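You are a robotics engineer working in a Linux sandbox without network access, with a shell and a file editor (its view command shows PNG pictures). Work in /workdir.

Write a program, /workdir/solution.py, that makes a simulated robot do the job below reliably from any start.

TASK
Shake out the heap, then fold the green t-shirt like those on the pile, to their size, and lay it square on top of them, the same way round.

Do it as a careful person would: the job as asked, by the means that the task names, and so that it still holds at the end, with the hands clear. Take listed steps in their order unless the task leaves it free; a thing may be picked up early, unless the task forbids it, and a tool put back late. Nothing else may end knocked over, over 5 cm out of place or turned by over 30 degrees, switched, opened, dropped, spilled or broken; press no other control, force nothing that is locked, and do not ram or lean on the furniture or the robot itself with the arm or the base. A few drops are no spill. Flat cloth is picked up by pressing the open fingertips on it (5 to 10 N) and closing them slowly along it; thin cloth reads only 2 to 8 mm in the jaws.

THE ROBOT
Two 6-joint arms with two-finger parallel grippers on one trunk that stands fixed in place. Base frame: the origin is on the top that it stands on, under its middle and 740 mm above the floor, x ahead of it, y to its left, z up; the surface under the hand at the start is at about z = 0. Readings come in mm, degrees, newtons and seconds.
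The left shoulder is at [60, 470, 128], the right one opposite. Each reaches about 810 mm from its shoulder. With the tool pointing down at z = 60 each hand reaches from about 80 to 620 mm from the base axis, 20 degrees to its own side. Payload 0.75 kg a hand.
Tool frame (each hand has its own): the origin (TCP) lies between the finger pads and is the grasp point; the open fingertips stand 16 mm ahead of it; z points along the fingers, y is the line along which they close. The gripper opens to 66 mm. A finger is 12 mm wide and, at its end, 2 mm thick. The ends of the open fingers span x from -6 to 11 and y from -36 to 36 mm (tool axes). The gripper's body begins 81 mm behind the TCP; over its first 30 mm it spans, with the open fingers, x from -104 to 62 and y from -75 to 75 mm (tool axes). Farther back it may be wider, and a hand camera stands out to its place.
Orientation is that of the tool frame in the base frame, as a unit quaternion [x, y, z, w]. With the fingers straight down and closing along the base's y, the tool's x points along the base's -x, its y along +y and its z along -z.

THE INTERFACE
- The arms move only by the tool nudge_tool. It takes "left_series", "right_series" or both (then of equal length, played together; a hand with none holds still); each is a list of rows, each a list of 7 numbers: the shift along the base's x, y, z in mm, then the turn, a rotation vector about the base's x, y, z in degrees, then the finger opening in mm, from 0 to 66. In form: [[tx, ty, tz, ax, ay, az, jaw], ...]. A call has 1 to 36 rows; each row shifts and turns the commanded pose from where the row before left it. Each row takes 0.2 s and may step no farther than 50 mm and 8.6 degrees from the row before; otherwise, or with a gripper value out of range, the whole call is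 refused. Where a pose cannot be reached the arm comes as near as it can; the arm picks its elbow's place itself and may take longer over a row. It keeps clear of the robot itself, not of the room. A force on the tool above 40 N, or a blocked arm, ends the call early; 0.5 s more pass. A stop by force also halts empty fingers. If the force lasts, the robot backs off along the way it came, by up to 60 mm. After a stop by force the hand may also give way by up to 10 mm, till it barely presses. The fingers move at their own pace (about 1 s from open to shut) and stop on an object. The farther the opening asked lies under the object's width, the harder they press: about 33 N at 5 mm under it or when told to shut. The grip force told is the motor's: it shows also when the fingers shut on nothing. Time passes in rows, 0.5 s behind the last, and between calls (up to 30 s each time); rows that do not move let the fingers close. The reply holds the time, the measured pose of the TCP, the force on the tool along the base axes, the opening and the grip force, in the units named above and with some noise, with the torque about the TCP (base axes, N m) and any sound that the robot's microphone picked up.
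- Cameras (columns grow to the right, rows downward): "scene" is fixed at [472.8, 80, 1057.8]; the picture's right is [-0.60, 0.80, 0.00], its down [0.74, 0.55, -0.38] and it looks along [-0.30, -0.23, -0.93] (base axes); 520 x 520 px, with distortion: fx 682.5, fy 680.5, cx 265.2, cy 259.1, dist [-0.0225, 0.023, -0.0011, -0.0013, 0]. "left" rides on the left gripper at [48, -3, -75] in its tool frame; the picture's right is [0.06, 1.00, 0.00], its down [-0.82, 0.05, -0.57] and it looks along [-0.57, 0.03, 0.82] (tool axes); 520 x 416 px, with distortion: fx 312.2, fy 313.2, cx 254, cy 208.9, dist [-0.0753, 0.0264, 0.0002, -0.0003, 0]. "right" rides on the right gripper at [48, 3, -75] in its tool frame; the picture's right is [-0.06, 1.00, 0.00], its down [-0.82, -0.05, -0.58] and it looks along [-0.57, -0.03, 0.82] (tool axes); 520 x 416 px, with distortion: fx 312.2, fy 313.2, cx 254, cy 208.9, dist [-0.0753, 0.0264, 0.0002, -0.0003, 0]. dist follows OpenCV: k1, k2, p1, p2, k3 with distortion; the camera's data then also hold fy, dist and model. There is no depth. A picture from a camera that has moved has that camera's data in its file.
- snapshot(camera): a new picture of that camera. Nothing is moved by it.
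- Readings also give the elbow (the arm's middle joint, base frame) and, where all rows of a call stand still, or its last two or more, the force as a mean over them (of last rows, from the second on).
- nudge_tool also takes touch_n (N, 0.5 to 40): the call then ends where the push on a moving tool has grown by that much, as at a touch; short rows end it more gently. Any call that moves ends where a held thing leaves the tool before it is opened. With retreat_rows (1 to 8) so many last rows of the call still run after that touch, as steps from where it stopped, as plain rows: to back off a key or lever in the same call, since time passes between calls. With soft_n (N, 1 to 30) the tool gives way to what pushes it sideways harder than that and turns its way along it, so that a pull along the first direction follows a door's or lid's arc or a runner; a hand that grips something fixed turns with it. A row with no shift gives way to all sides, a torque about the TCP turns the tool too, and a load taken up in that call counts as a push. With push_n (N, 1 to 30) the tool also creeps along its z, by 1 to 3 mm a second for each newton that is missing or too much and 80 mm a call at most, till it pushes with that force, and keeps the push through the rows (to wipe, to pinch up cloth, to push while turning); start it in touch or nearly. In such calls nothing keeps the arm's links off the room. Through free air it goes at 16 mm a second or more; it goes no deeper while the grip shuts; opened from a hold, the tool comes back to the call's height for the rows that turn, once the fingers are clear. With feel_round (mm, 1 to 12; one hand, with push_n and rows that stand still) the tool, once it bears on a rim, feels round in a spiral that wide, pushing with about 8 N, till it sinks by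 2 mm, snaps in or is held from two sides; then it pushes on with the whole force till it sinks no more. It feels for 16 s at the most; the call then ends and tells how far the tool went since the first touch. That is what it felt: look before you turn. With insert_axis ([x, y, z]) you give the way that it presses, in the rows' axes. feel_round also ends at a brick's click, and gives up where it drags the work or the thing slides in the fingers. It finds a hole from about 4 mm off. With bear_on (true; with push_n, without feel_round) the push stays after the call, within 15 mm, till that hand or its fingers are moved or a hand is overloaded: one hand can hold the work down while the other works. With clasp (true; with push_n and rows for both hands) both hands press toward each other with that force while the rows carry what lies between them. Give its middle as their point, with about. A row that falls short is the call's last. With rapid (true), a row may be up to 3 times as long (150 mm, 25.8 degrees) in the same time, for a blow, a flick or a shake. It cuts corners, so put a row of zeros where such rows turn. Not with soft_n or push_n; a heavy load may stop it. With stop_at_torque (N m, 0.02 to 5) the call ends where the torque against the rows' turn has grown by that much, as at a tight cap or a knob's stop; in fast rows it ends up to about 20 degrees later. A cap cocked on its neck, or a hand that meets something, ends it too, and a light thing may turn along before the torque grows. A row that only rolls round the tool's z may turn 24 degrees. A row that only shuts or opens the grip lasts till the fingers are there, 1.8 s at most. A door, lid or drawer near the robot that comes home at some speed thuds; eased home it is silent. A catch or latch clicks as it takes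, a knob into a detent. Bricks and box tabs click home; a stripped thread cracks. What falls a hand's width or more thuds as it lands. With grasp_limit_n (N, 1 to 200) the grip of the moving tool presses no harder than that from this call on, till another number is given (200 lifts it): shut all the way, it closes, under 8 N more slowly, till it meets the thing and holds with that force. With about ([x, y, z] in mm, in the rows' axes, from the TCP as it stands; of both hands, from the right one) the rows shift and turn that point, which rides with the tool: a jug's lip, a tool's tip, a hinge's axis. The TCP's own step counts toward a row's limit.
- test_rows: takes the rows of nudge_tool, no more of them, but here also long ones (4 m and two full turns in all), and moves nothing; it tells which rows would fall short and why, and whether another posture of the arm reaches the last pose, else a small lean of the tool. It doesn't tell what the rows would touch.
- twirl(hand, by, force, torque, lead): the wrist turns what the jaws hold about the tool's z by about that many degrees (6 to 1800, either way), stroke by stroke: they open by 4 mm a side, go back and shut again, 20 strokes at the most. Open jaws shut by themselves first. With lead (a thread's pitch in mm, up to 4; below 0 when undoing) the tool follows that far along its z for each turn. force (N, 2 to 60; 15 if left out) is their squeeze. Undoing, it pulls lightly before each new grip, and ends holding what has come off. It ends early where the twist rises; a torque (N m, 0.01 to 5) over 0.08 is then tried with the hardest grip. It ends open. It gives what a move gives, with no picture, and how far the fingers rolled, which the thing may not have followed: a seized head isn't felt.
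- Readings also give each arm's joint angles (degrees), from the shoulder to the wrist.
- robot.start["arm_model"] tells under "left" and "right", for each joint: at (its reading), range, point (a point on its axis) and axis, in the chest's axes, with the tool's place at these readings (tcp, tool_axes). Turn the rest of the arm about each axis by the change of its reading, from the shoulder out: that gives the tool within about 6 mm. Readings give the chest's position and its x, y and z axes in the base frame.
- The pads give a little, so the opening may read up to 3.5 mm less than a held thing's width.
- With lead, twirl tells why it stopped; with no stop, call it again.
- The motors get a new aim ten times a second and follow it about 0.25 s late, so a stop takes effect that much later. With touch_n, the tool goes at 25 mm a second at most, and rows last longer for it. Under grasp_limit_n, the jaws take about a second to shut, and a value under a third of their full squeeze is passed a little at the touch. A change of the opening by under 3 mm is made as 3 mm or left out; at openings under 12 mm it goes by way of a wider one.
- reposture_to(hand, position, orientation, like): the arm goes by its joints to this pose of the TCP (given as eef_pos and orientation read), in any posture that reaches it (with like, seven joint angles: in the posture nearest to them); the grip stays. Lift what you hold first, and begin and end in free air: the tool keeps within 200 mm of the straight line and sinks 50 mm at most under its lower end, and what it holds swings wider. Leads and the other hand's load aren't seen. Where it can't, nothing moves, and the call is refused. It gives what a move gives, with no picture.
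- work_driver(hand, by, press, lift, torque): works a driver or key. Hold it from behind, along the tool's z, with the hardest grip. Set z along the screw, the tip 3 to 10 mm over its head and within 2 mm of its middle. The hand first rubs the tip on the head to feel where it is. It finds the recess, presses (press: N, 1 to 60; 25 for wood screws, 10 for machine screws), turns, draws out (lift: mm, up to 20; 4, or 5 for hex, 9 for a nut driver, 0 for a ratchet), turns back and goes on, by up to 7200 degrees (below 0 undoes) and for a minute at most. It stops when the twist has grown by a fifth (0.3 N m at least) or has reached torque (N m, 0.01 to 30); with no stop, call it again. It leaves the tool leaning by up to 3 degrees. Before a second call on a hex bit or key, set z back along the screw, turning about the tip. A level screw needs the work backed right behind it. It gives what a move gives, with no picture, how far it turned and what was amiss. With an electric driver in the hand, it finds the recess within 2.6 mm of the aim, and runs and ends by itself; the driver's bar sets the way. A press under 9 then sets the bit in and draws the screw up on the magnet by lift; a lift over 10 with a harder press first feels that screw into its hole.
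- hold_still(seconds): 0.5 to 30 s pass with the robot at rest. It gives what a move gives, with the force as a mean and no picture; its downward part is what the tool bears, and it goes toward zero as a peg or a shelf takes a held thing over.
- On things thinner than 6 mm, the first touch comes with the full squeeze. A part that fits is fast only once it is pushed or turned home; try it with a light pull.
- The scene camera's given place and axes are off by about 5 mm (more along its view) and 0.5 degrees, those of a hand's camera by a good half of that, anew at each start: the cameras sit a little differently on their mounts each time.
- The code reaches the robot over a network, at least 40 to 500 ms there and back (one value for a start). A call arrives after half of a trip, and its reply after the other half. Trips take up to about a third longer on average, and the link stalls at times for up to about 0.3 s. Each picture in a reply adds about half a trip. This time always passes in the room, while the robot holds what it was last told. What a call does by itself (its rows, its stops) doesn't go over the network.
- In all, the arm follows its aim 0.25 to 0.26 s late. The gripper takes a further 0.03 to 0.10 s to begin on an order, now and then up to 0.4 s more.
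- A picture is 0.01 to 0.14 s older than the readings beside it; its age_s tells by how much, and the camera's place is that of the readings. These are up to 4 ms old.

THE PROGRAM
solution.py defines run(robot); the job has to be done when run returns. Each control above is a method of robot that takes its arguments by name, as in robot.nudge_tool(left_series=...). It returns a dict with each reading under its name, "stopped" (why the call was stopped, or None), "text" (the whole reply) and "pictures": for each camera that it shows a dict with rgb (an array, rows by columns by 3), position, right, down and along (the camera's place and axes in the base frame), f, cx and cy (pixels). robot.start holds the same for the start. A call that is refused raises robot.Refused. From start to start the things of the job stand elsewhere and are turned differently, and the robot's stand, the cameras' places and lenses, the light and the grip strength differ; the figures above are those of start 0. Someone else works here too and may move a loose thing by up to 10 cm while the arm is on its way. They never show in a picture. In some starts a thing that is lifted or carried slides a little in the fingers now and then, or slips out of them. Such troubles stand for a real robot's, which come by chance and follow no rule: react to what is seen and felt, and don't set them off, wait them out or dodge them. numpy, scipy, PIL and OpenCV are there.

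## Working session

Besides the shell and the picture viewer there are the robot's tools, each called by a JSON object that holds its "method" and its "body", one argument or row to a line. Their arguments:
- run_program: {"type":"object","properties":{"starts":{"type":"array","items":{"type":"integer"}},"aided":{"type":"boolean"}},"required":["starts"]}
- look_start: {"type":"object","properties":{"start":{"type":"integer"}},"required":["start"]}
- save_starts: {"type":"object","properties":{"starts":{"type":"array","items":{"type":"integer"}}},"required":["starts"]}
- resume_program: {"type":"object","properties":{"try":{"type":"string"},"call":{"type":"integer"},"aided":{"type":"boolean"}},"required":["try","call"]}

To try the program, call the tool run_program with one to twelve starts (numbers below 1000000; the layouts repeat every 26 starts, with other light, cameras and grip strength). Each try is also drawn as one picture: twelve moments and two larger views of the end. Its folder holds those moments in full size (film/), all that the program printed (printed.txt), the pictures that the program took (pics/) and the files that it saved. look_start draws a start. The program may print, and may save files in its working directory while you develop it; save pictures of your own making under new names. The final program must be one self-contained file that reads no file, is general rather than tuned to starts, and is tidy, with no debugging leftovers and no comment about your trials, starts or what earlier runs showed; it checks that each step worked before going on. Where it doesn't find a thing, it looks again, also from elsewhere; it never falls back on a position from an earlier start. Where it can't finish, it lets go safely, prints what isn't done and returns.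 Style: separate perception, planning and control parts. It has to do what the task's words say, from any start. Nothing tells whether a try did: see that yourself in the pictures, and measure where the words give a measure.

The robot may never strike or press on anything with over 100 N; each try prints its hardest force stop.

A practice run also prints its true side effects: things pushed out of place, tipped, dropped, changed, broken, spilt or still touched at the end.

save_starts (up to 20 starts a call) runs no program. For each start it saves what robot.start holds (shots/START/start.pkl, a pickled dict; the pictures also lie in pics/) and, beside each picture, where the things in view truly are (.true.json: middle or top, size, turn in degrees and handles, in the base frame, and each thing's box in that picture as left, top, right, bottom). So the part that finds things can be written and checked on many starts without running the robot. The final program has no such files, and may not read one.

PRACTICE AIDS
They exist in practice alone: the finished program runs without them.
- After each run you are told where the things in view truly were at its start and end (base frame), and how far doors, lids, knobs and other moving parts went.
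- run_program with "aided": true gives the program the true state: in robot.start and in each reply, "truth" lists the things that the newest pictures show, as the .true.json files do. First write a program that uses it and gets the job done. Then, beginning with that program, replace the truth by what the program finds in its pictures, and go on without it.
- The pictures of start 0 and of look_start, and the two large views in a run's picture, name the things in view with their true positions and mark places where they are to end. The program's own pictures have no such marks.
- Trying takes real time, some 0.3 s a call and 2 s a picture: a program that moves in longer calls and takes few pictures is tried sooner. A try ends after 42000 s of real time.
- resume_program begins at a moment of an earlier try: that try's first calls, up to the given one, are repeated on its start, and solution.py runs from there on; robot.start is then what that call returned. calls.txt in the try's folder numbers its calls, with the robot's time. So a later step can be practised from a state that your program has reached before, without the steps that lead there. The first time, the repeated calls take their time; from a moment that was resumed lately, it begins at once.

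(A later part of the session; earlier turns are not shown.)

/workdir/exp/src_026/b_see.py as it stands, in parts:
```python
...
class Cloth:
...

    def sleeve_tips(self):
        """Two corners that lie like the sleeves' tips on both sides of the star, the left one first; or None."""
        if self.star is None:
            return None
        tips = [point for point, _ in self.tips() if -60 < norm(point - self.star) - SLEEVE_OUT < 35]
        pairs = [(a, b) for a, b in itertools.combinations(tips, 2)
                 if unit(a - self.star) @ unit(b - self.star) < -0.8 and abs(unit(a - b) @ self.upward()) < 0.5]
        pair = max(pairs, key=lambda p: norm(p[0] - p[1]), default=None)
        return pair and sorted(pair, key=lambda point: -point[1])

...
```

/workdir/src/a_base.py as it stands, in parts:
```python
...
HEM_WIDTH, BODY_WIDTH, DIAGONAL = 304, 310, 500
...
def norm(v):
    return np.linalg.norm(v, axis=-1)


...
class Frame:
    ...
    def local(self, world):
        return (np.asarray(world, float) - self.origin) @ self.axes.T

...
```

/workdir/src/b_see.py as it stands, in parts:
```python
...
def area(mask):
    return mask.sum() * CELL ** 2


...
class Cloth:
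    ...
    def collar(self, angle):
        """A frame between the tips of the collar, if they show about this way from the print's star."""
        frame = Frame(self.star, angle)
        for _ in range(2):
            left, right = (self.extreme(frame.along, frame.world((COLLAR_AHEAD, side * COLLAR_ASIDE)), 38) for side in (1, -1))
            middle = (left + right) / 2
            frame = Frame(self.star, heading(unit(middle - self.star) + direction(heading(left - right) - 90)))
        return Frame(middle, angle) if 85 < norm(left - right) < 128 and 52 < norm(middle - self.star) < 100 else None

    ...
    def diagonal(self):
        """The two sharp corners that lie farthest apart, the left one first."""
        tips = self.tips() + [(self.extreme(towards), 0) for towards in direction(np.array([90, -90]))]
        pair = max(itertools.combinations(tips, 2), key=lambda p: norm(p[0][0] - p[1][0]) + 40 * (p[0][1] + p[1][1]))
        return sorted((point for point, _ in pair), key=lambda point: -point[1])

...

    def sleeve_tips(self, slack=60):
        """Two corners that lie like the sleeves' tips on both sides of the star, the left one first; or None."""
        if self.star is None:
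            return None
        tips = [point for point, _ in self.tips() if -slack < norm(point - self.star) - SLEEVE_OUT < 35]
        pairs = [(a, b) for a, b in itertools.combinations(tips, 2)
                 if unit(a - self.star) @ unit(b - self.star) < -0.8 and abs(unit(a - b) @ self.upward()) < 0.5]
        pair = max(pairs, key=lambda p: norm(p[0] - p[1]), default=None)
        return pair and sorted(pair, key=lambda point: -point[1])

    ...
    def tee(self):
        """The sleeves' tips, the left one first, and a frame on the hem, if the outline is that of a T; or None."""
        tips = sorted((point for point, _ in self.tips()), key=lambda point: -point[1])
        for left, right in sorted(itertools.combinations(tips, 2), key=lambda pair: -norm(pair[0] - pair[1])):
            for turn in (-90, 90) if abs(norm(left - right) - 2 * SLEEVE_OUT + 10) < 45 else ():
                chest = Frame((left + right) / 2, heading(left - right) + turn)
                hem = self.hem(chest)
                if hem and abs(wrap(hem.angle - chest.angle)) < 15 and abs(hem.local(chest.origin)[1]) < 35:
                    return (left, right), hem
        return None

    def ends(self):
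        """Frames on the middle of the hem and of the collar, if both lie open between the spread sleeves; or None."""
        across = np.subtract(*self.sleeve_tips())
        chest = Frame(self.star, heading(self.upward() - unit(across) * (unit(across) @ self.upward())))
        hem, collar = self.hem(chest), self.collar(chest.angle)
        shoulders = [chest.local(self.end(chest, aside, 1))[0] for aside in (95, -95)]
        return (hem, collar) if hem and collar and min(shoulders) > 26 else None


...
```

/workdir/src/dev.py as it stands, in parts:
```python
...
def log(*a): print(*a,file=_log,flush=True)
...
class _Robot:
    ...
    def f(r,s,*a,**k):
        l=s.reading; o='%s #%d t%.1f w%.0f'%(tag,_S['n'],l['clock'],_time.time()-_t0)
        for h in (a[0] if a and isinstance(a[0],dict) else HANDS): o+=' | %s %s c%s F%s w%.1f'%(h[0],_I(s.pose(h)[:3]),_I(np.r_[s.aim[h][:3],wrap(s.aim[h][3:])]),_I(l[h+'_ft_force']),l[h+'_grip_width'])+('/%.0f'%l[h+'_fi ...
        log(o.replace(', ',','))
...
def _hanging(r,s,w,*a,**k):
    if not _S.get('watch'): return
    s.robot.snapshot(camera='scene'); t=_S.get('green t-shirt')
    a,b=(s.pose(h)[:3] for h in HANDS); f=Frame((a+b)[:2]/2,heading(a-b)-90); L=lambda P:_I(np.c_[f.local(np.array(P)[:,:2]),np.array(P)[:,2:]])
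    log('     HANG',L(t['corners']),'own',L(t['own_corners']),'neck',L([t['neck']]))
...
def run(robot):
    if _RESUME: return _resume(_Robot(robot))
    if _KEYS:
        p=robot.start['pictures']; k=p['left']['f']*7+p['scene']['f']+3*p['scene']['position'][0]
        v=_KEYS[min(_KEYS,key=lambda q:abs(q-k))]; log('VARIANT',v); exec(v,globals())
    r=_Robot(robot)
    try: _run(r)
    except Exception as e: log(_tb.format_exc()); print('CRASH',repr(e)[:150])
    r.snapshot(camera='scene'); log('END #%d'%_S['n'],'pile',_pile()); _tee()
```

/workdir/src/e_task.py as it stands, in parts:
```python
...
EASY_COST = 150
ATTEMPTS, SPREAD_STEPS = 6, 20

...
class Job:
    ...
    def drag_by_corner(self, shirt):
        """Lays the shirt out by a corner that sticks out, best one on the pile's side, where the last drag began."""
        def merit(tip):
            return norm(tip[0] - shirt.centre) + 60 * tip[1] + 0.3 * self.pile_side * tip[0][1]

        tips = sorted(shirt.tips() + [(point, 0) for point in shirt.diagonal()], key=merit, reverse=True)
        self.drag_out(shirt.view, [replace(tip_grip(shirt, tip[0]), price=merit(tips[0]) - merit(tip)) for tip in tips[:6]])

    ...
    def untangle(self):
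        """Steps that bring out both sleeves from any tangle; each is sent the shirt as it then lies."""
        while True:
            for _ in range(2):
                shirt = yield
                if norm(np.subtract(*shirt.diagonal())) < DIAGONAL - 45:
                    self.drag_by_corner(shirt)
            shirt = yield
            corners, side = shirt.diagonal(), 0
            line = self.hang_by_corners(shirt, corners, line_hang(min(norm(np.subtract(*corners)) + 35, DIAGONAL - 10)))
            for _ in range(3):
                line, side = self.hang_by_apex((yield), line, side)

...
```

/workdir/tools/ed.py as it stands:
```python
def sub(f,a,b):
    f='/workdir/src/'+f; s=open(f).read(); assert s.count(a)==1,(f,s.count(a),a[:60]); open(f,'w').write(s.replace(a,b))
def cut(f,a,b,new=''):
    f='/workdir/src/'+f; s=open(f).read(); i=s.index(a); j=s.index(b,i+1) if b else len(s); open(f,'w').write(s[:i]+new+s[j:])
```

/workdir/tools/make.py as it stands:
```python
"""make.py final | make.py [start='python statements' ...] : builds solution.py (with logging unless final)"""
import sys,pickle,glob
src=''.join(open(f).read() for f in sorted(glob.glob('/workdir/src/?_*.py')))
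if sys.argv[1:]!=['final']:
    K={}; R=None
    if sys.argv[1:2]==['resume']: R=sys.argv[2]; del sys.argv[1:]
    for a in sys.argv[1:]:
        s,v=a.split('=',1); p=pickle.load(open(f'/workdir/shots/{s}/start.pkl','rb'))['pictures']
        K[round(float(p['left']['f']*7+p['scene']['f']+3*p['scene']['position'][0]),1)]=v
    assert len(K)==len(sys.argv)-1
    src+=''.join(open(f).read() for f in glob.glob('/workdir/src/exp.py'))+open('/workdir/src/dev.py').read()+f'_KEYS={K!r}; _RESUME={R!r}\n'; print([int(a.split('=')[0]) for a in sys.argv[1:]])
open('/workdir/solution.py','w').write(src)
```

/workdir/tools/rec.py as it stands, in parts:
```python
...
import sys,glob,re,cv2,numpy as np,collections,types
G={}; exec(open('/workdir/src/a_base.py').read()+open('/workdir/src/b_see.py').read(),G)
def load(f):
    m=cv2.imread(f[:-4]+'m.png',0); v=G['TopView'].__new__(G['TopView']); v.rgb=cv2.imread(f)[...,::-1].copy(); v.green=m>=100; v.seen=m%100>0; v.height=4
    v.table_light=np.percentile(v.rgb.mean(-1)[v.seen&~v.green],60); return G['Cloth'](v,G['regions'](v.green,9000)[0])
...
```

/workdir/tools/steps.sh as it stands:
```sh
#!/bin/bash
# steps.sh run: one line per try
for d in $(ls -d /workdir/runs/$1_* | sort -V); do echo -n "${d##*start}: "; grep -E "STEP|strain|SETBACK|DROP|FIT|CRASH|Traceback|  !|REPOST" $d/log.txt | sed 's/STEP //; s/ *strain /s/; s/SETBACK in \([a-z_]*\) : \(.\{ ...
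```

```bash
cd /workdir/tools; export OMP_NUM_THREADS=1; cat > teef.py <<'E'
import sys,glob,re,numpy as np
from rec import G,load
for run in sys.argv[1:]:
    for d in sorted(glob.glob(f'/workdir/runs/{run}_start*')):
        last='start'
        for l in open(d+'/log.txt'):
            if l.startswith('STEP') and l.split()[1] not in('fold_second_side','stack','push_pile'): last=l.split()[1]
            m=re.match(r'LOOK #(\d+) c',l); f=m and f'{d}/look_{int(m[1]):03d}.png'
            if m and last not in('fold_first_side',) and glob.glob(f[:-4]+'m.png'):
                c=load(f); s=c.sleeve_tips(); s2=c.sleeve_tips(95); t=c.tee(); e=s and c.ends()
                if (t or s2) and not e or (t and np.random.rand()<.15):
                    o=''
                    if t:
                        mid=(t[0][0]+t[0][1])/2; L=t[1].local(c.outline)
                        o='span %.0f hemdist %.0f top %.0f'%(G['norm'](t[0][0]-t[0][1]),t[1].local(mid)[0],L[:,0].max())
                    print(f"{run}/{d.split('start')[1]}/{m[1]}",last,'S' if s else 's' if s2 else '-','E' if e else '-','area %.0f print %.0f'%(G['area'](c.mask)/1000,G['area'](c.print)),o)
E
python teef.py 024 026 028; cat lk.py
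```

```text
024/10/24 hang_by_sleeves S E area 62 print 1648 span 452 hemdist 80 top 174
024/10/63 drag_by_corner - - area 46 print 0 span 453 hemdist 85 top 157
024/21/24 hang_by_sleeves S - area 66 print 3196 span 472 hemdist 115 top 202
024/4/25 hang_by_sleeves S E area 66 print 1044 span 478 hemdist 119 top 205
024/8/25 hang_by_sleeves S - area 71 print 2288 span 478 hemdist 120 top 217
026/10/42 recover S - area 58 print 1868 span 428 hemdist 114 top 179
026/10/60 recover S - area 57 print 1868 span 428 hemdist 109 top 178
026/13/31 hang_by_sleeves S E area 63 print 1648 span 474 hemdist 92 top 187
026/13/49 recover S - area 60 print 1580 span 432 hemdist 149 top 201
026/13/83 recover S - area 68 print 1084 span 450 hemdist 174 top 223
026/13/99 hang_by_sleeves S - area 73 print 0 span 488 hemdist 82 top 200
026/13/133 recover S - area 72 print 1000 span 449 hemdist 172 top 242
026/13/149 hang_by_sleeves S - area 75 print 528 span 488 hemdist 80 top 208
026/15/31 hang_by_sleeves S E area 91 print 2632 span 466 hemdist 150 top 292
026/2/28 recover S E area 60 print 1412 span 480 hemdist 101 top 189
026/21/24 hang_by_sleeves S - area 68 print 2804 span 470 hemdist 117 top 209
026/21/40 hang_by_sleeves S E area 66 print 1832 span 486 hemdist 86 top 197
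026/24/24 hang_by_sleeves - - area 64 print 1720 span 456 hemdist 111 top 206
026/24/40 hang_by_sleeves S - area 55 print 1948 span 476 hemdist 79 top 153
026/6/25 hang_by_sleeves S - area 80 print 2848 span 464 hemdist 128 top 249
026/6/59 recover S - area 74 print 2068 span 445 hemdist 162 top 243
026/8/25 hang_by_sleeves S E area 76 print 1904 span 476 hemdist 129 top 231
026/8/114 drag_by_corner S - area 47 print 3224 
026/8/150 recover S - area 69 print 1164 span 459 hemdist 132 top 246
026/9/43 recover S - area 73 print 1352 span 434 hemdist 172 top 262
026/9/58 hang_by_sleeves S - area 66 print 676 span 476 hemdist 67 top 188
026/9/73 hang_by_sleeves S E area 67 print 788 span 482 hemdist 77 top 183
028/27/31 hang_by_sleeves S - area 73 print 3556 span 462 hemdist 135 top 217
028/28/32 recover S - area 58 print 4084 
028/29/41 recover S - area 42 print 972 
028/29/57 hang_by_sleeves - - area 53 print 0 span 459 hemdist 81 top 140
028/29/114 hang_by_corners s - area 78 print 2460 
028/30/91 hang_by_corners - - area 103 print 0 span 488 hemdist 290 top 311
028/30/105 hang_by_corners s - area 109 print 5084 
028/30/106 hang_by_corners s - area 109 print 5100 
028/30/107 hang_by_corners s - area 109 print 5080 
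028/30/122 hang_by_corners S - area 88 print 5164 
028/32/33 hang_by_sleeves S - area 57 print 1980 span 442 hemdist 77 top 155
028/32/49 hang_by_sleeves S - area 63 print 988 span 484 hemdist 88 top 180
028/32/85 recover S - area 64 print 1100 
028/33/28 recover S - area 42 print 3328 
028/35/93 hang_by_corners S - area 100 print 5132 
"""lk.py N scale run first starts: the saved map views of the shirt, with grips"""
import sys,glob,os,cv2,numpy as np
from geo import sheet
ims=[]; sl=slice(*[int(x) if x else None for x in sys.argv[4].split(':')])
for st in sys.argv[5:]:
    for f in sorted(glob.glob(f'/workdir/runs/{sys.argv[3]}_start{st}/look_???.png'))[sl]:
        g=f[:-4]+'g.png'; im=cv2.imread(g if os.path.exists(g) else f)
        B=int(st)%26 in(1,7,8,15,19,21); im=im[170:510,70:360] if B else im[50:390,70:360]
        im=cv2.resize(np.ascontiguousarray(im.transpose(1,0,2)[::-1,::-1]),None,fx=float(sys.argv[2]),fy=float(sys.argv[2]),interpolation=cv2.INTER_AREA); im=cv2.convertScaleAbs(im,alpha=1.3)
        cv2.putText(im,st+' '+f[-7:-4],(3,14),0,.5,(0,0,255),1); ims.append(im)
cv2.imwrite('/workdir/view/a.png',sheet(ims,int(sys.argv[1])))
```

```bash
cd /workdir; ls runs/028_start2 | head -30; cat tools/score.py; cat tools/ed.py; cat runs/028_start2/printed.txt | head; df -h /workdir | tail -1
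```

```text
calls.txt
film
film.png
log.txt
look_011.png
look_011g.png
look_011m.png
look_028.png
look_028g.png
look_028m.png
look_044.png
look_044g.png
look_044m.png
look_073.png
look_073g.png
look_073m.png
pics
printed.txt
solution.py
top_1.png
"""score.py run [all]: true corners of the shirt in the frame of the pile's top shirt, at each look at the pile"""
import sys,glob,re,json,numpy as np
for d in sorted(glob.glob(f'/workdir/runs/{sys.argv[1]}_*'),key=lambda d:int(re.search(r'start(\d+)',d)[1])):
    t=open(d+'/log.txt').read(); M=list(re.finditer(r'TOP #\d+ pile \((\[.*?\]), (-?[\d.]+)\)\n.*own (\[.*\]) neck (\[.*?\]) open ([\d.]+) top ([\d.]+) corners (\[.*\]) sides (.*)\n\s*seen (.*)',t))
    for m in M if len(sys.argv)>2 else M[:1]+M[1:][-1:]:
        c=np.array(eval(m[1])); a=np.radians(float(m[2])); R=np.array([[np.cos(a),np.sin(a)],[-np.sin(a),np.cos(a)]]); L=lambda s:np.round((np.array(eval(s))[...,:2]-c)@R.T).astype(int).tolist()
        K=sorted(L(m[7]),key=lambda p:(p[0]>-20,p[1]))
        print(' '.join(map(str,(d.split('start')[1],K,'hem',L(m[3])[:2],'neck',L(m[4]),'top',m[6][:-2],m[9]))).replace(', ',','))
def sub(f,a,b):
    f='/workdir/src/'+f; s=open(f).read(); assert s.count(a)==1,(f,s.count(a),a[:60]); open(f,'w').write(s.replace(a,b))
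def cut(f,a,b,new=''):
    f='/workdir/src/'+f; s=open(f).read(); i=s.index(a); j=s.index(b,i+1) if b else len(s); open(f,'w').write(s[:i]+new+s[j:])
/dev/vda        252G  3.4G   78G   5% /
```

```bash
cd /workdir/tools; export OMP_NUM_THREADS=1; cp -r ../src ../exp/src_028; python - <<'E'
from ed import *
sub('b_see.py','def sleeve_tips(self, slack=60):','def sleeve_tips(self):')
sub('b_see.py','if -slack < norm(point - self.star)','if -90 < norm(point - self.star)')
sub('b_see.py','''        tips = sorted((point for point, _ in self.tips()), key=lambda point: -point[1])
        for left, right in sorted(''','''        if area(self.mask) < 56000:
            return None
        tips = sorted((point for point, _ in self.tips()), key=lambda point: -point[1])
        for left, right in sorted(''')
sub('b_see.py','return (hem, collar) if hem and collar and min(shoulders) > 26 else None','return (hem, collar) if hem and collar and min(shoulders) > 26 and norm(across) > 400 else None')
cut('e_task.py','''            for _ in range(2):
                shirt = yield''','''            corners, side = shirt.diagonal(), 0''','''            shirt = yield
            for _ in range(4):
                if norm(np.subtract(*shirt.diagonal())) < DIAGONAL - 60:
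                    self.drag_by_corner(shirt)
                    shirt = yield
''')
sub('e_task.py','ATTEMPTS, SPREAD_STEPS = 6, 20','ATTEMPTS, SPREAD_STEPS = 6, 30')
sub('dev.py','''    if _KEYS:
''','''    if _HASH:
        p=robot.start['pictures']; v=_HASH[int(round(p['left']['f']*10+p['scene']['f']*10))%len(_HASH)]; log('VARIANT',v); exec(v,globals())
    if _KEYS:
''')
s=open('make.py').read()
s=s.replace("    for a in sys.argv[1:]:\n","    H=None\n    if sys.argv[1:2]==['hash']: H=sys.argv[2:]; del sys.argv[1:]\n    for a in sys.argv[1:]:\n").replace("_RESUME={R!r}","_RESUME={R!r}; _HASH={H!r}")
open('make.py','w').write(s)
E
python rec.py 024 026 028; cat fake.py | head -60
```

```text
('drag_by_corner', '-', '-', '-') 12 24/10/63 24/10/79 24/10/107 28/31/61 28/31/78 28/29/86 28/29/99
('drag_by_corner', '-', '-', 'print') 1 24/10/123
('drag_by_corner', 'sleeves', '-', 'print') 1 26/8/114
('hang_by_corners', '-', '-', '-') 3 28/31/93 28/31/109 28/31/141
('hang_by_corners', '-', '-', 'print') 2 28/31/124 28/29/73
('hang_by_corners', '-', 'tee', '-') 1 28/30/91
('hang_by_corners', 'sleeves', '-', 'print') 6 28/29/114 28/35/93 28/30/105 28/30/106 28/30/107 28/30/122
('hang_by_sleeves', '-', '-', '-') 1 28/29/57
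('hang_by_sleeves', '-', 'tee', 'print') 1 26/24/24
('hang_by_sleeves', 'ends', '-', 'print') 2 24/7/25 28/33/44
('hang_by_sleeves', 'ends', 'tee', '-') 2 26/8/132 26/13/115
('hang_by_sleeves', 'ends', 'tee', 'print') 40 24/14/24 24/11/26 24/22/31 24/10/24 24/4/25 24/8/40 24/18/26
('hang_by_sleeves', 'sleeves', '-', 'print') 1 26/24/40
('hang_by_sleeves', 'sleeves', 'tee', '-') 2 26/13/99 26/13/149
('hang_by_sleeves', 'sleeves', 'tee', 'print') 8 24/8/25 24/21/24 26/9/58 26/6/25 26/21/24 28/27/31 28/32/33
('recover', '-', '-', '-') 4 24/10/91 26/8/99 28/35/51 28/30/49
('recover', '-', '-', 'print') 3 24/22/119 24/10/47 28/31/46
('recover', 'ends', 'tee', 'print') 5 26/2/26 26/2/27 26/2/28 26/2/29 26/2/30
('recover', 'sleeves', '-', 'print') 4 28/33/28 28/29/41 28/28/32 28/32/85
('recover', 'sleeves', 'tee', 'print') 8 26/9/43 26/6/59 26/8/150 26/13/49 26/13/83 26/13/133 26/10/42
('start', '-', '-', '-') 36 24/14/8 24/11/9 24/22/14 24/10/8 24/4/8 24/8/8 24/18/10
('take_off_pile', '-', '-', '-') 2 26/6/211 28/8/117
"""fake.py starts...: kinematic stand-in with drawn pictures and an ideal cloth, to catch errors before a real try"""
import sys,json,pickle,numpy as np,os,time,cv2
from scipy.spatial.transform import Rotation as Rot
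from geo import project
class Fake:
    class Refused(Exception): pass
    def __init__(s,st,G):
        s.G=G; s.start=pickle.load(open(f'/workdir/shots/{st}/start.pkl','rb')); T={}; s.rng=np.random.default_rng(st+int(os.environ.get('SEED',0))*1000)
        for k in range(st%26,46,26):
          for c in ['scene','left','right']:
            for t in json.load(open(f'/workdir/shots/{k}/pics/000_{c}.true.json'))['things']:
                key=t['name']+('top' if t['name'].startswith('folded') and t['centre'][2]>30 else '')
                if k==st or key not in T: T[key]=t
        s.T=T; s.start['truth']=list(T.values()); s.l=dict(s.start); s.l['text']='clock: 0'; s.mount={}
        for h in('left','right'):
            R=Rot.from_quat(s.l[h+'_orientation']).as_matrix(); p=s.start['pictures'][h]
            s.mount[h]=((np.array(p['position'])-s.l[h+'_eef_pos'])@R,np.array([p[k] for k in('right','down','along')])@R)
        t=T['green t-shirt']; a,b=np.array(t['own_corners'])[2:,:2]; F=G['Frame']((a+b)/2,G['heading'](a-b))
        s.polys=[F.world([(125,0),(60,40),(30,75),(-30,75),(-60,40),(-125,0),(-60,-40),(0,-60),(60,-40)])]; s.marks=[]; s.z=3
        p=T['folded green t-shirttop']; s.pile=G['Frame'](p['centre'][:2],p['yaw']+90); s.B=p['centre'][1]<0; s.shakes=0; s.worst=99; s.gap=99; s.sides=0
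        for n in [n for n in G if n.startswith('plan_') and n!='plan_lay_down']:
            def g(*a,_f=G[n],_n=n,**k): s.op=(_n,a); return _f(*a,**k)
            G[n]=g
        J=G['Job'].__init__
        def init(j,r): J(j,r); s.job=j
        G['Job'].__init__=init
    def apply(s):
        n,a=s.op; G=s.G; s.marks=[]; N=lambda *v: s.rng.normal(size=len(v))*v*float(os.environ.get('NOISE',1))
        F=G['Frame']; sym=lambda h:h+[(x,-y) for x,y in h[::-1]]
        def marks(f): s.marks=[(f.world([(255,32),(338,0),(255,-32)]),(250,250,250)),(f.world([(338,7),(338,-7),(352,-7),(352,7.)]),(240,215,40))]
        if n=='plan_hang' and a[2].shakes==2:
            g=a[1]; f=F(g.world((-335,0))+N(6,8),g.angle+N(2)[0]); s.polys=[f.world(sym([(170,153),(280,160),(295,190),(325,235),(388,125),(410,80),(430,55),(419,25)]))]; marks(f); s.f=f
        elif n=='plan_hang' and a[0][0].thinnest:
            g=a[1]; f=F(g.origin,-90+N(2)[0]); s.f=f=F(f.world((-200,92))+N(4,4),f.angle); s.polys=[f.world([(0,153),(260,160),(257,188),(317,235),(388,125),(410,80),(430,55),(419,0),(430,-55),(403,-93),(0,-93)])]; marks(f)
        elif n=='plan_hang':
            g=a[1]; T=lambda P:g.world([(-y,x-252) for x,y in P]); s.polys=[T([(0,0),(161,204),(138,219),(138,296),(269,282),(350,270),(435,201),(463,124),(504,0)])]; s.sides+=1
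            if s.sides%2==0: q=T([(339,170),(339-63,170-78)]); u=G['unit'](q[0]-q[1]); marks(F(q[0]-345*u,G['heading'](u)))
        elif n=='plan_drag': p=s.job.hands.aim[s.last][:2]; d=s.job.pile_side; s.polys=[p+np.array([(0,-15*d),(60,200*d),(50,330*d),(0,470*d),(-50,300*d)])]
        elif n=='plan_tuck': s.polys=[s.f.world([(0,93),(403,93),(430,55),(419,0),(430,-55),(403,-93),(0,-93)])]; marks(s.f)
        elif n in('plan_stacking','plan_nudge'): s.polys=[]
    def nudge_tool(s,**k):
        s.l=dict(s.l); B={}; done=False; G=s.G
        for h in('left','right'):
            rows=k.get(h+'_series'); P=[]
            def pose():
                R=Rot.from_quat([s.l[h+'_orientation']]).as_matrix(); return G['poses_of'](s.l[h+'_eef_pos']+16*R[:,:,2],R)[0]
            if rows:
                assert len(rows)<=36; f=3 if k.get('rapid') else 1; n=len(rows)
                for r in rows:
                    assert np.linalg.norm(r[:3])<=50*f and np.linalg.norm(r[3:6])<=8.6*f and 0<=r[6]<=66,r
                    if s.l[h+'_grip_width']==5 and r[6]>5: done=True; s.last=h
                    s.l[h+'_eef_pos']=list(np.array(s.l[h+'_eef_pos'])+r[:3]); s.l[h+'_orientation']=list((Rot.from_rotvec(r[3:6],degrees=True)*Rot.from_quat(s.l[h+'_orientation'])).as_quat()); s.l[h+'_grip_width']=0 if s.l[h+'_grip_width']==0 and r[6]==0 else max(r[6],5); P.append(pose())
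            s.l[h+'_joint angles']=np.insert(s.job.planner.arms[h].solve(pose())[0][0],2,0)*([-1,1,-1,1,-1,1,-1] if h=='left' else 1)
            m,B[h]=s.job.planner.slack(h,P or [pose()])
            if rows and s.l['clock']>0:
                s.worst=min(s.worst,m.min())
                if m.min()<-5: G['log']('FAKE slack',h,m.min().round(),np.round(P[m.argmin()]))
        g=G['gaps'](B['left'],B['right']).min(); s.gap=min(s.gap,g)
        if g<5: G['log']('FAKE gap',g)
        if k.get('rapid'):
```

```bash
cd /workdir/tools; export OMP_NUM_THREADS=1; python make.py hash 'STACK_STRETCH=4' 'STACK_STRETCH=8'; (timeout 500 python fake.py 3 & SLIP=1 timeout 500 python fake.py 19; wait) 2>&1 | tail -12; python - <<'E'
import random; random.seed(5)
print([26*random.randrange(4,400)+l for l in (0,3,5,9,10,12,16,17,19,20,23,15)])
E
```

```text
[]
3 t 162 cpu 27 slack -12 gap 36 pushed ['FAKE slack left -12.0 [376. 421.  10. -84.  -0.   0.]', 'FAKE slack left -12.0 [387. 161.   9. -91.  -0. -22.]']
19 t 204 cpu 45 slack -4 gap 32 plan_stacking ['SETBACK in carry : the cloth slipped out of the fingers']
[8372, 3487, 9963, 4871, 9292, 9944, 8778, 7167, 487, 6312, 3429, 8751]
```

{"method": "run_program", "body": {
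  "starts": [8372,3487,9963,4871,9292,9944,8778,7167,487,6312,3429,8751]
}}

```text
start 8372: the program ran to its end; ended at 219 s after 101 calls; force stops 0; side effects: tee is still touched; picture: runs/029_start8372/film.png
truly, at the start (base frame, mm): green t-shirt middle [253.0, -191.0, 32.0], its own corners (two of the hem, then the upper outer ends) [[330.0, -173.0, 1.0], [260.0, -194.0, 1.0], [187.0, -102.0, 1.0], [320.0, -257.0, 1.0]], the middle of its top edge [167.0, -183.0, 5.0], 20% lying open; folded green t-shirt middle [375.0, 288.0, 39.0], turned 100.0 degrees; folded green t-shirt middle [364.0, 276.0, 18.0], turned 98.0 degrees; pile board middle [370.0, 282.0, 4.0], turned 99.0 degrees
truly, at the end (base frame, mm): green t-shirt middle [261.0, 253.0, 208.0], its own corners (two of the hem, then the upper outer ends) [[273.0, 233.0, 91.0], [262.0, 312.0, 116.0], [260.0, 246.0, 158.0], [276.0, 246.0, 186.0]], the middle of its top edge [191.0, 242.0, 117.0], 12% lying open; folded green t-shirt middle [375.0, 250.0, 39.0], turned 90.0 degrees; folded green t-shirt middle [365.0, 248.0, 18.0], turned 87.0 degrees; pile board middle [370.0, 245.0, 4.0], turned 88.0 degrees
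CRASH TypeError("'NoneType' object is not subscriptable")

start 3487: the program ran to its end; ended at 212 s after 104 calls; force stops 0; side effects: tee is still touched; picture: runs/029_start3487/film.png
truly, at the start (base frame, mm): green t-shirt middle [308.0, -178.0, 32.0], its own corners (two of the hem, then the upper outer ends) [[387.0, -178.0, 1.0], [315.0, -182.0, 1.0], [265.0, -77.0, 1.0], [358.0, -258.0, 1.0]], the middle of its top edge [226.0, -151.0, 5.0], 21% lying open; folded green t-shirt middle [341.0, 308.0, 39.0], turned 98.0 degrees; folded green t-shirt middle [329.0, 297.0, 18.0], turned 96.0 degrees; pile board middle [336.0, 303.0, 4.0], turned 97.0 degrees
truly, at the end (base frame, mm): green t-shirt middle [218.0, 283.0, 195.0], its own corners (two of the hem, then the upper outer ends) [[239.0, 259.0, 97.0], [220.0, 318.0, 100.0], [238.0, 274.0, 137.0], [203.0, 311.0, 156.0]], the middle of its top edge [206.0, 293.0, 82.0], 10% lying open; folded green t-shirt middle [342.0, 273.0, 39.0], turned 88.0 degrees; folded green t-shirt middle [332.0, 271.0, 18.0], turned 86.0 degrees; pile board middle [336.0, 269.0, 4.0], turned 87.0 degrees
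CRASH TypeError("'NoneType' object is not subscriptable")

start 9963: the program ran to its end; ended at 181 s after 84 calls; force stops 0; side effects: tee is still touched; picture: runs/029_start9963/film.png
truly, at the start (base frame, mm): green t-shirt middle [268.0, -141.0, 32.0], its own corners (two of the hem, then the upper outer ends) [[340.0, -175.0, 1.0], [272.0, -148.0, 1.0], [271.0, -31.0, 1.0], [279.0, -235.0, 1.0]], the middle of its top edge [205.0, -82.0, 5.0], 20% lying open; folded green t-shirt middle [319.0, 275.0, 39.0], turned 80.0 degrees; folded green t-shirt middle [309.0, 278.0, 18.0], turned 77.0 degrees; pile board middle [313.0, 271.0, 4.0], turned 78.0 degrees
truly, at the end (base frame, mm): green t-shirt middle [200.0, 286.0, 208.0], its own corners (two of the hem, then the upper outer ends) [[189.0, 244.0, 88.0], [190.0, 309.0, 123.0], [223.0, 284.0, 143.0], [193.0, 302.0, 172.0]], the middle of its top edge [170.0, 271.0, 105.0], 10% lying open; folded green t-shirt middle [319.0, 275.0, 39.0], turned 80.0 degrees; folded green t-shirt middle [309.0, 278.0, 18.0], turned 77.0 degrees; pile board middle [313.0, 271.0, 4.0], turned 78.0 degrees
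CRASH TypeError("'NoneType' object is not subscriptable")

start 4871: the program ran to its end; ended at 201 s after 79 calls; force stops 0; side effects: tee is still touched; picture: runs/029_start4871/film.png
truly, at the start (base frame, mm): green t-shirt middle [86.0, -184.0, 32.0], its own corners (two of the hem, then the upper outer ends) [[165.0, -178.0, 1.0], [92.0, -187.0, 1.0], [34.0, -86.0, 1.0], [142.0, -260.0, 1.0]], the middle of its top edge [1.0, -163.0, 5.0], 20% lying open; folded green t-shirt middle [329.0, 292.0, 39.0], turned 85.0 degrees; folded green t-shirt middle [318.0, 290.0, 18.0], turned 82.0 degrees; pile board middle [323.0, 288.0, 4.0], turned 83.0 degrees
truly, at the end (base frame, mm): green t-shirt middle [204.0, 303.0, 204.0], its own corners (two of the hem, then the upper outer ends) [[210.0, 279.0, 92.0], [214.0, 340.0, 88.0], [201.0, 298.0, 145.0], [186.0, 323.0, 158.0]], the middle of its top edge [180.0, 302.0, 107.0], 10% lying open; folded green t-shirt middle [329.0, 292.0, 39.0], turned 85.0 degrees; folded green t-shirt middle [318.0, 290.0, 18.0], turned 82.0 degrees; pile board middle [323.0, 288.0, 4.0], turned 83.0 degrees
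CRASH TypeError("'NoneType' object is not subscriptable")

start 9292: the program ran to its end; ended at 198 s after 94 calls; force stops 0; side effects: tee is still touched; picture: runs/029_start9292/film.png
truly, at the start (base frame, mm): green t-shirt middle [233.0, -76.0, 32.0], its own corners (two of the hem, then the upper outer ends) [[312.0, -89.0, 1.0], [239.0, -81.0, 1.0], [207.0, 31.0, 1.0], [270.0, -163.0, 1.0]], the middle of its top edge [157.0, -36.0, 5.0], 20% lying open; folded green t-shirt middle [346.0, 314.0, 39.0], turned 88.0 degrees; folded green t-shirt middle [334.0, 309.0, 18.0], turned 85.0 degrees; pile board middle [341.0, 309.0, 4.0], turned 87.0 degrees
truly, at the end (base frame, mm): green t-shirt middle [222.0, 309.0, 203.0], its own corners (two of the hem, then the upper outer ends) [[211.0, 273.0, 101.0], [257.0, 369.0, 102.0], [236.0, 311.0, 150.0], [216.0, 323.0, 175.0]], the middle of its top edge [189.0, 319.0, 96.0], 11% lying open; folded green t-shirt middle [344.0, 288.0, 39.0], turned 82.0 degrees; folded green t-shirt middle [333.0, 289.0, 18.0], turned 79.0 degrees; pile board middle [337.0, 284.0, 4.0], turned 80.0 degrees
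CRASH TypeError("'NoneType' object is not subscriptable")

start 9944: the program ran to its end; ended at 368 s after 160 calls; force stops 0; side effects: tee is still touched; picture: runs/029_start9944/film.png
truly, at the start (base frame, mm): green t-shirt middle [187.0, -74.0, 32.0], its own corners (two of the hem, then the upper outer ends) [[266.0, -73.0, 1.0], [193.0, -78.0, 1.0], [142.0, 27.0, 1.0], [238.0, -153.0, 1.0]], the middle of its top edge [104.0, -48.0, 5.0], 21% lying open; folded green t-shirt middle [347.0, 259.0, 39.0], turned 83.0 degrees; folded green t-shirt middle [337.0, 263.0, 18.0], turned 80.0 degrees; pile board middle [341.0, 255.0, 4.0], turned 82.0 degrees
truly, at the end (base frame, mm): green t-shirt middle [234.0, 278.0, 195.0], its own corners (two of the hem, then the upper outer ends) [[246.0, 218.0, 83.0], [268.0, 322.0, 102.0], [251.0, 279.0, 123.0], [227.0, 299.0, 156.0]], the middle of its top edge [217.0, 299.0, 88.0], 12% lying open; folded green t-shirt middle [347.0, 259.0, 39.0], turned 83.0 degrees; folded green t-shirt middle [337.0, 263.0, 18.0], turned 80.0 degrees; pile board middle [341.0, 255.0, 4.0], turned 82.0 degrees
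CRASH TypeError("'NoneType' object is not subscriptable")

start 8778: the program ran to its end; ended at 195 s after 101 calls; force stops 0; side effects: tee is still touched; picture: runs/029_start8778/film.png
truly, at the start (base frame, mm): green t-shirt middle [183.0, -42.0, 32.0], its own corners (two of the hem, then the upper outer ends) [[262.0, -52.0, 1.0], [189.0, -47.0, 1.0], [152.0, 63.0, 1.0], [224.0, -128.0, 1.0]], the middle of its top edge [105.0, -5.0, 5.0], 21% lying open; folded green t-shirt middle [322.0, 291.0, 39.0], turned 105.0 degrees; folded green t-shirt middle [312.0, 280.0, 18.0], turned 102.0 degrees; pile board middle [318.0, 285.0, 4.0], turned 103.0 degrees
truly, at the end (base frame, mm): green t-shirt middle [208.0, 247.0, 192.0], its own corners (two of the hem, then the upper outer ends) [[222.0, 197.0, 84.0], [206.0, 328.0, 91.0], [219.0, 246.0, 156.0], [199.0, 266.0, 128.0]], the middle of its top edge [184.0, 270.0, 90.0], 11% lying open; folded green t-shirt middle [330.0, 251.0, 39.0], turned 98.0 degrees; folded green t-shirt middle [318.0, 240.0, 18.0], turned 95.0 degrees; pile board middle [323.0, 249.0, 4.0], turned 94.0 degrees
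CRASH TypeError("'NoneType' object is not subscriptable")

start 7167: the program ran to its end; ended at 209 s after 87 calls; force stops 0; side effects: tee is still touched; picture: runs/029_start7167/film.png
truly, at the start (base frame, mm): green t-shirt middle [220.0, -133.0, 32.0], its own corners (two of the hem, then the upper outer ends) [[295.0, -107.0, 1.0], [228.0, -134.0, 1.0], [146.0, -51.0, 1.0], [294.0, -192.0, 1.0]], the middle of its top edge [134.0, -134.0, 5.0], 20% lying open; folded green t-shirt middle [302.0, 280.0, 39.0], turned 87.0 degrees; folded green t-shirt middle [292.0, 281.0, 18.0], turned 85.0 degrees; pile board middle [296.0, 275.0, 4.0], turned 86.0 degrees
truly, at the end (base frame, mm): green t-shirt middle [180.0, 288.0, 196.0], its own corners (two of the hem, then the upper outer ends) [[189.0, 248.0, 80.0], [204.0, 383.0, 107.0], [194.0, 283.0, 142.0], [169.0, 308.0, 148.0]], the middle of its top edge [154.0, 297.0, 85.0], 12% lying open; folded green t-shirt middle [302.0, 280.0, 39.0], turned 87.0 degrees; folded green t-shirt middle [292.0, 281.0, 18.0], turned 85.0 degrees; pile board middle [296.0, 275.0, 4.0], turned 86.0 degrees
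CRASH TypeError("'NoneType' object is not subscriptable")

start 487: the program ran to its end; ended at 178 s after 77 calls; force stops 0; side effects: tee is still touched; picture: runs/029_start487/film.png
truly, at the start (base frame, mm): green t-shirt middle [187.0, 160.0, 32.0], its own corners (two of the hem, then the upper outer ends) [[113.0, 132.0, 1.0], [179.0, 162.0, 1.0], [264.0, 81.0, 1.0], [111.0, 217.0, 1.0]], the middle of its top edge [274.0, 164.0, 5.0], 21% lying open; folded green t-shirt middle [133.0, -251.0, 39.0], turned -91.0 degrees; folded green t-shirt middle [143.0, -254.0, 18.0], turned -94.0 degrees; pile board middle [138.0, -247.0, 4.0], turned -93.0 degrees; advent wreath leaflet middle [419.0, -776.0, 93.0], turned -83.0 degrees
truly, at the end (base frame, mm): green t-shirt middle [241.0, -249.0, 205.0], its own corners (two of the hem, then the upper outer ends) [[202.0, -235.0, 105.0], [223.0, -302.0, 101.0], [207.0, -241.0, 162.0], [268.0, -265.0, 167.0]], the middle of its top edge [246.0, -254.0, 98.0], 10% lying open; folded green t-shirt middle [133.0, -251.0, 39.0], turned -91.0 degrees; folded green t-shirt middle [143.0, -254.0, 18.0], turned -94.0 degrees; pile board middle [138.0, -247.0, 4.0], turned -93.0 degrees
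CRASH TypeError("'NoneType' object is not subscriptable")

start 6312: the program ran to its end; ended at 210 s after 100 calls; force stops 0; side effects: pile board was pushed out of place; tee is still touched; picture: runs/029_start6312/film.png
truly, at the start (base frame, mm): green t-shirt middle [199.0, -159.0, 32.0], its own corners (two of the hem, then the upper outer ends) [[278.0, -156.0, 1.0], [206.0, -163.0, 1.0], [152.0, -60.0, 1.0], [252.0, -237.0, 1.0]], the middle of its top edge [116.0, -135.0, 5.0], 21% lying open; folded green t-shirt middle [341.0, 348.0, 39.0], turned 108.0 degrees; folded green t-shirt middle [331.0, 335.0, 18.0], turned 105.0 degrees; pile board middle [337.0, 342.0, 4.0], turned 107.0 degrees
truly, at the end (base frame, mm): green t-shirt middle [231.0, 279.0, 203.0], its own corners (two of the hem, then the upper outer ends) [[235.0, 233.0, 91.0], [228.0, 306.0, 103.0], [250.0, 270.0, 165.0], [215.0, 307.0, 164.0]], the middle of its top edge [206.0, 292.0, 95.0], 9% lying open; folded green t-shirt middle [342.0, 265.0, 39.0], turned 83.0 degrees; folded green t-shirt middle [333.0, 273.0, 18.0], turned 81.0 degrees; pile board middle [338.0, 268.0, 4.0], turned 83.0 degrees
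CRASH TypeError("'NoneType' object is not subscriptable")

start 3429: the program ran to its end; ended at 226 s after 100 calls; force stops 0; side effects: tee is still touched; picture: runs/029_start3429/film.png
truly, at the start (base frame, mm): green t-shirt middle [210.0, -136.0, 32.0], its own corners (two of the hem, then the upper outer ends) [[289.0, -142.0, 1.0], [216.0, -141.0, 1.0], [174.0, -32.0, 1.0], [254.0, -220.0, 1.0]], the middle of its top edge [129.0, -103.0, 5.0], 21% lying open; folded green t-shirt middle [278.0, 294.0, 39.0], turned 81.0 degrees; folded green t-shirt middle [268.0, 296.0, 18.0], turned 78.0 degrees; pile board middle [272.0, 291.0, 4.0], turned 80.0 degrees
truly, at the end (base frame, mm): green t-shirt middle [156.0, 304.0, 195.0], its own corners (two of the hem, then the upper outer ends) [[174.0, 273.0, 87.0], [154.0, 353.0, 103.0], [159.0, 305.0, 123.0], [144.0, 312.0, 143.0]], the middle of its top edge [133.0, 300.0, 81.0], 10% lying open; folded green t-shirt middle [278.0, 294.0, 39.0], turned 81.0 degrees; folded green t-shirt middle [268.0, 296.0, 18.0], turned 78.0 degrees; pile board middle [272.0, 291.0, 4.0], turned 80.0 degrees
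CRASH TypeError("'NoneType' object is not subscriptable")

start 8751: the program ran to its end; ended at 208 s after 87 calls; force stops 0; side effects: tee is still touched; picture: runs/029_start8751/film.png
truly, at the start (base frame, mm): green t-shirt middle [270.0, 158.0, 32.0], its own corners (two of the hem, then the upper outer ends) [[203.0, 116.0, 1.0], [263.0, 158.0, 1.0], [362.0, 96.0, 1.0], [185.0, 198.0, 1.0]], the middle of its top edge [354.0, 180.0, 5.0], 21% lying open; folded green t-shirt middle [167.0, -267.0, 39.0], turned -94.0 degrees; folded green t-shirt middle [177.0, -269.0, 18.0], turned -97.0 degrees; pile board middle [173.0, -263.0, 4.0], turned -95.0 degrees; advent wreath leaflet middle [448.0, -786.0, 93.0], turned -84.0 degrees
truly, at the end (base frame, mm): green t-shirt middle [278.0, -269.0, 200.0], its own corners (two of the hem, then the upper outer ends) [[272.0, -218.0, 65.0], [240.0, -351.0, 116.0], [272.0, -281.0, 149.0], [294.0, -290.0, 170.0]], the middle of its top edge [290.0, -241.0, 97.0], 11% lying open; folded green t-shirt middle [167.0, -267.0, 39.0], turned -94.0 degrees; folded green t-shirt middle [177.0, -269.0, 18.0], turned -97.0 degrees; pile board middle [173.0, -263.0, 4.0], turned -95.0 degrees
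CRASH TypeError("'NoneType' object is not subscriptable")
```

```bash
cd /workdir; grep -A30 Traceback runs/029_start487/log.txt | tail -9 | cut -c1-200; tools/steps.sh 029
```

```text
  File "solution.py", line 1659, in g
    if after: after(r,*a,**k)
              ~~~~~^^^^^^^^^^
  File "solution.py", line 1714, in _hanging
    log('     HANG',L(t['corners']),'own',L(t['own_corners']),'neck',L([t['neck']]))
                      ~^^^^^^^^^^^
TypeError: 'NoneType' object is not subscriptable

END #77 pile None
487: h_sleeves F1 s6 s7 F2 stack Traceback (most recent call last): 

3429: h_sleeves F1 s7 s9 F2 stack Traceback (most recent call last): 

3487: h_sleeves F1 s0 s58 s56 s5 F2 stack push_pile Traceback (most recent call last): 

4871: h_sleeves F1 s-3 s14 F2 stack Traceback (most recent call last): 

6312: h_sleeves F1 s-6 s7 F2 stack push_pile Traceback (most recent call last): 

7167: h_sleeves F1 s-2 s8 F2 stack Traceback (most recent call last): 

8372: h_sleeves F1 s-0 s74 s47 s3 F2 stack push_pile Traceback (most recent call last): 

8751: h_sleeves F1 s3 s7 F2 stack Traceback (most recent call last): 

8778: h_sleeves F1 s2 s54 s7 F2 stack push_pile Traceback (most recent call last): 

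9292: h_sleeves F1 s-5 s0 F2 stack push_pile Traceback (most recent call last): 

9944: h_sleeves h_corners h_sleeves F1 s2 s64 s25 s5 F2 stack Traceback (most recent call last): 

9963: h_sleeves F1 s1 s75 s1 F2 stack Traceback (most recent call last): 
```

```bash
cd /workdir/tools; export OMP_NUM_THREADS=1; python - <<'E'
from ed import *
sub('dev.py',"    if not _S.get('watch'): return\n","    if not _S.get('watch') or 'green t-shirt' not in _S: return\n")
E
grep -n truth fake.py | cut -c1-160; for d in ../runs/029_*; do grep -o " w[0-9]* |" $d/log.txt | tail -1; done | tr '\n' ' '; grep -E "LOOK|STEP" ../runs/029_start9944/log.txt; python lk.py 6 0.6 029 0: 9944; cp ../view/a.png ../view/c.png;  python lk.py 6 0.6 029 1: 8372 3487 9963 4871 9292 8778 7167 487 6312 3429 8751
```

```text
14:        s.T=T; s.start['truth']=list(T.values()); s.l=dict(s.start); s.l['text']='clock: 0'; s.mount={}
88:        except KeyError as e: print(st,'no truth',e); continue
 w3360 |  w3493 |  w3534 |  w3547 |  w4489 |  w3891 |  w4063 |  w3549 |  w3613 |  w3445 |  w6016 |  w3819 | LOOK #11 centre [195, -66] area 27856 print 0 star None diag 241
STEP hang_by_sleeves
LOOK #27 centre [251, -84] area 68208 print 2436 star [192, -87] diag 474
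STEP hang_by_sleeves
LOOK #43 centre [234, -83] area 61172 print 2072 star [216, -95] diag 486
STEP hang_by_sleeves
LOOK #60 centre [237, -97] area 68936 print 724 star [226, -94] diag 494
STEP hang_by_sleeves
LOOK #76 centre [224, -97] area 64492 print 820 star [232, -96] diag 498
STEP hang_by_corners
LOOK #92 centre [262, -79] area 114844 print 4484 star None diag 515
STEP hang_by_sleeves
LOOK #108 centre [266, -100] area 70736 print 800 star [247, -95] diag 498
STEP fold_first_side
STEP fold_second_side
LOOK #128 centre [271, -87] area 107828 print 4520 star [232, -222] diag 472
STEP stack
LOOK #149 centre [231, -83] area 74220 print 4956 star [242, -223] diag 451
```

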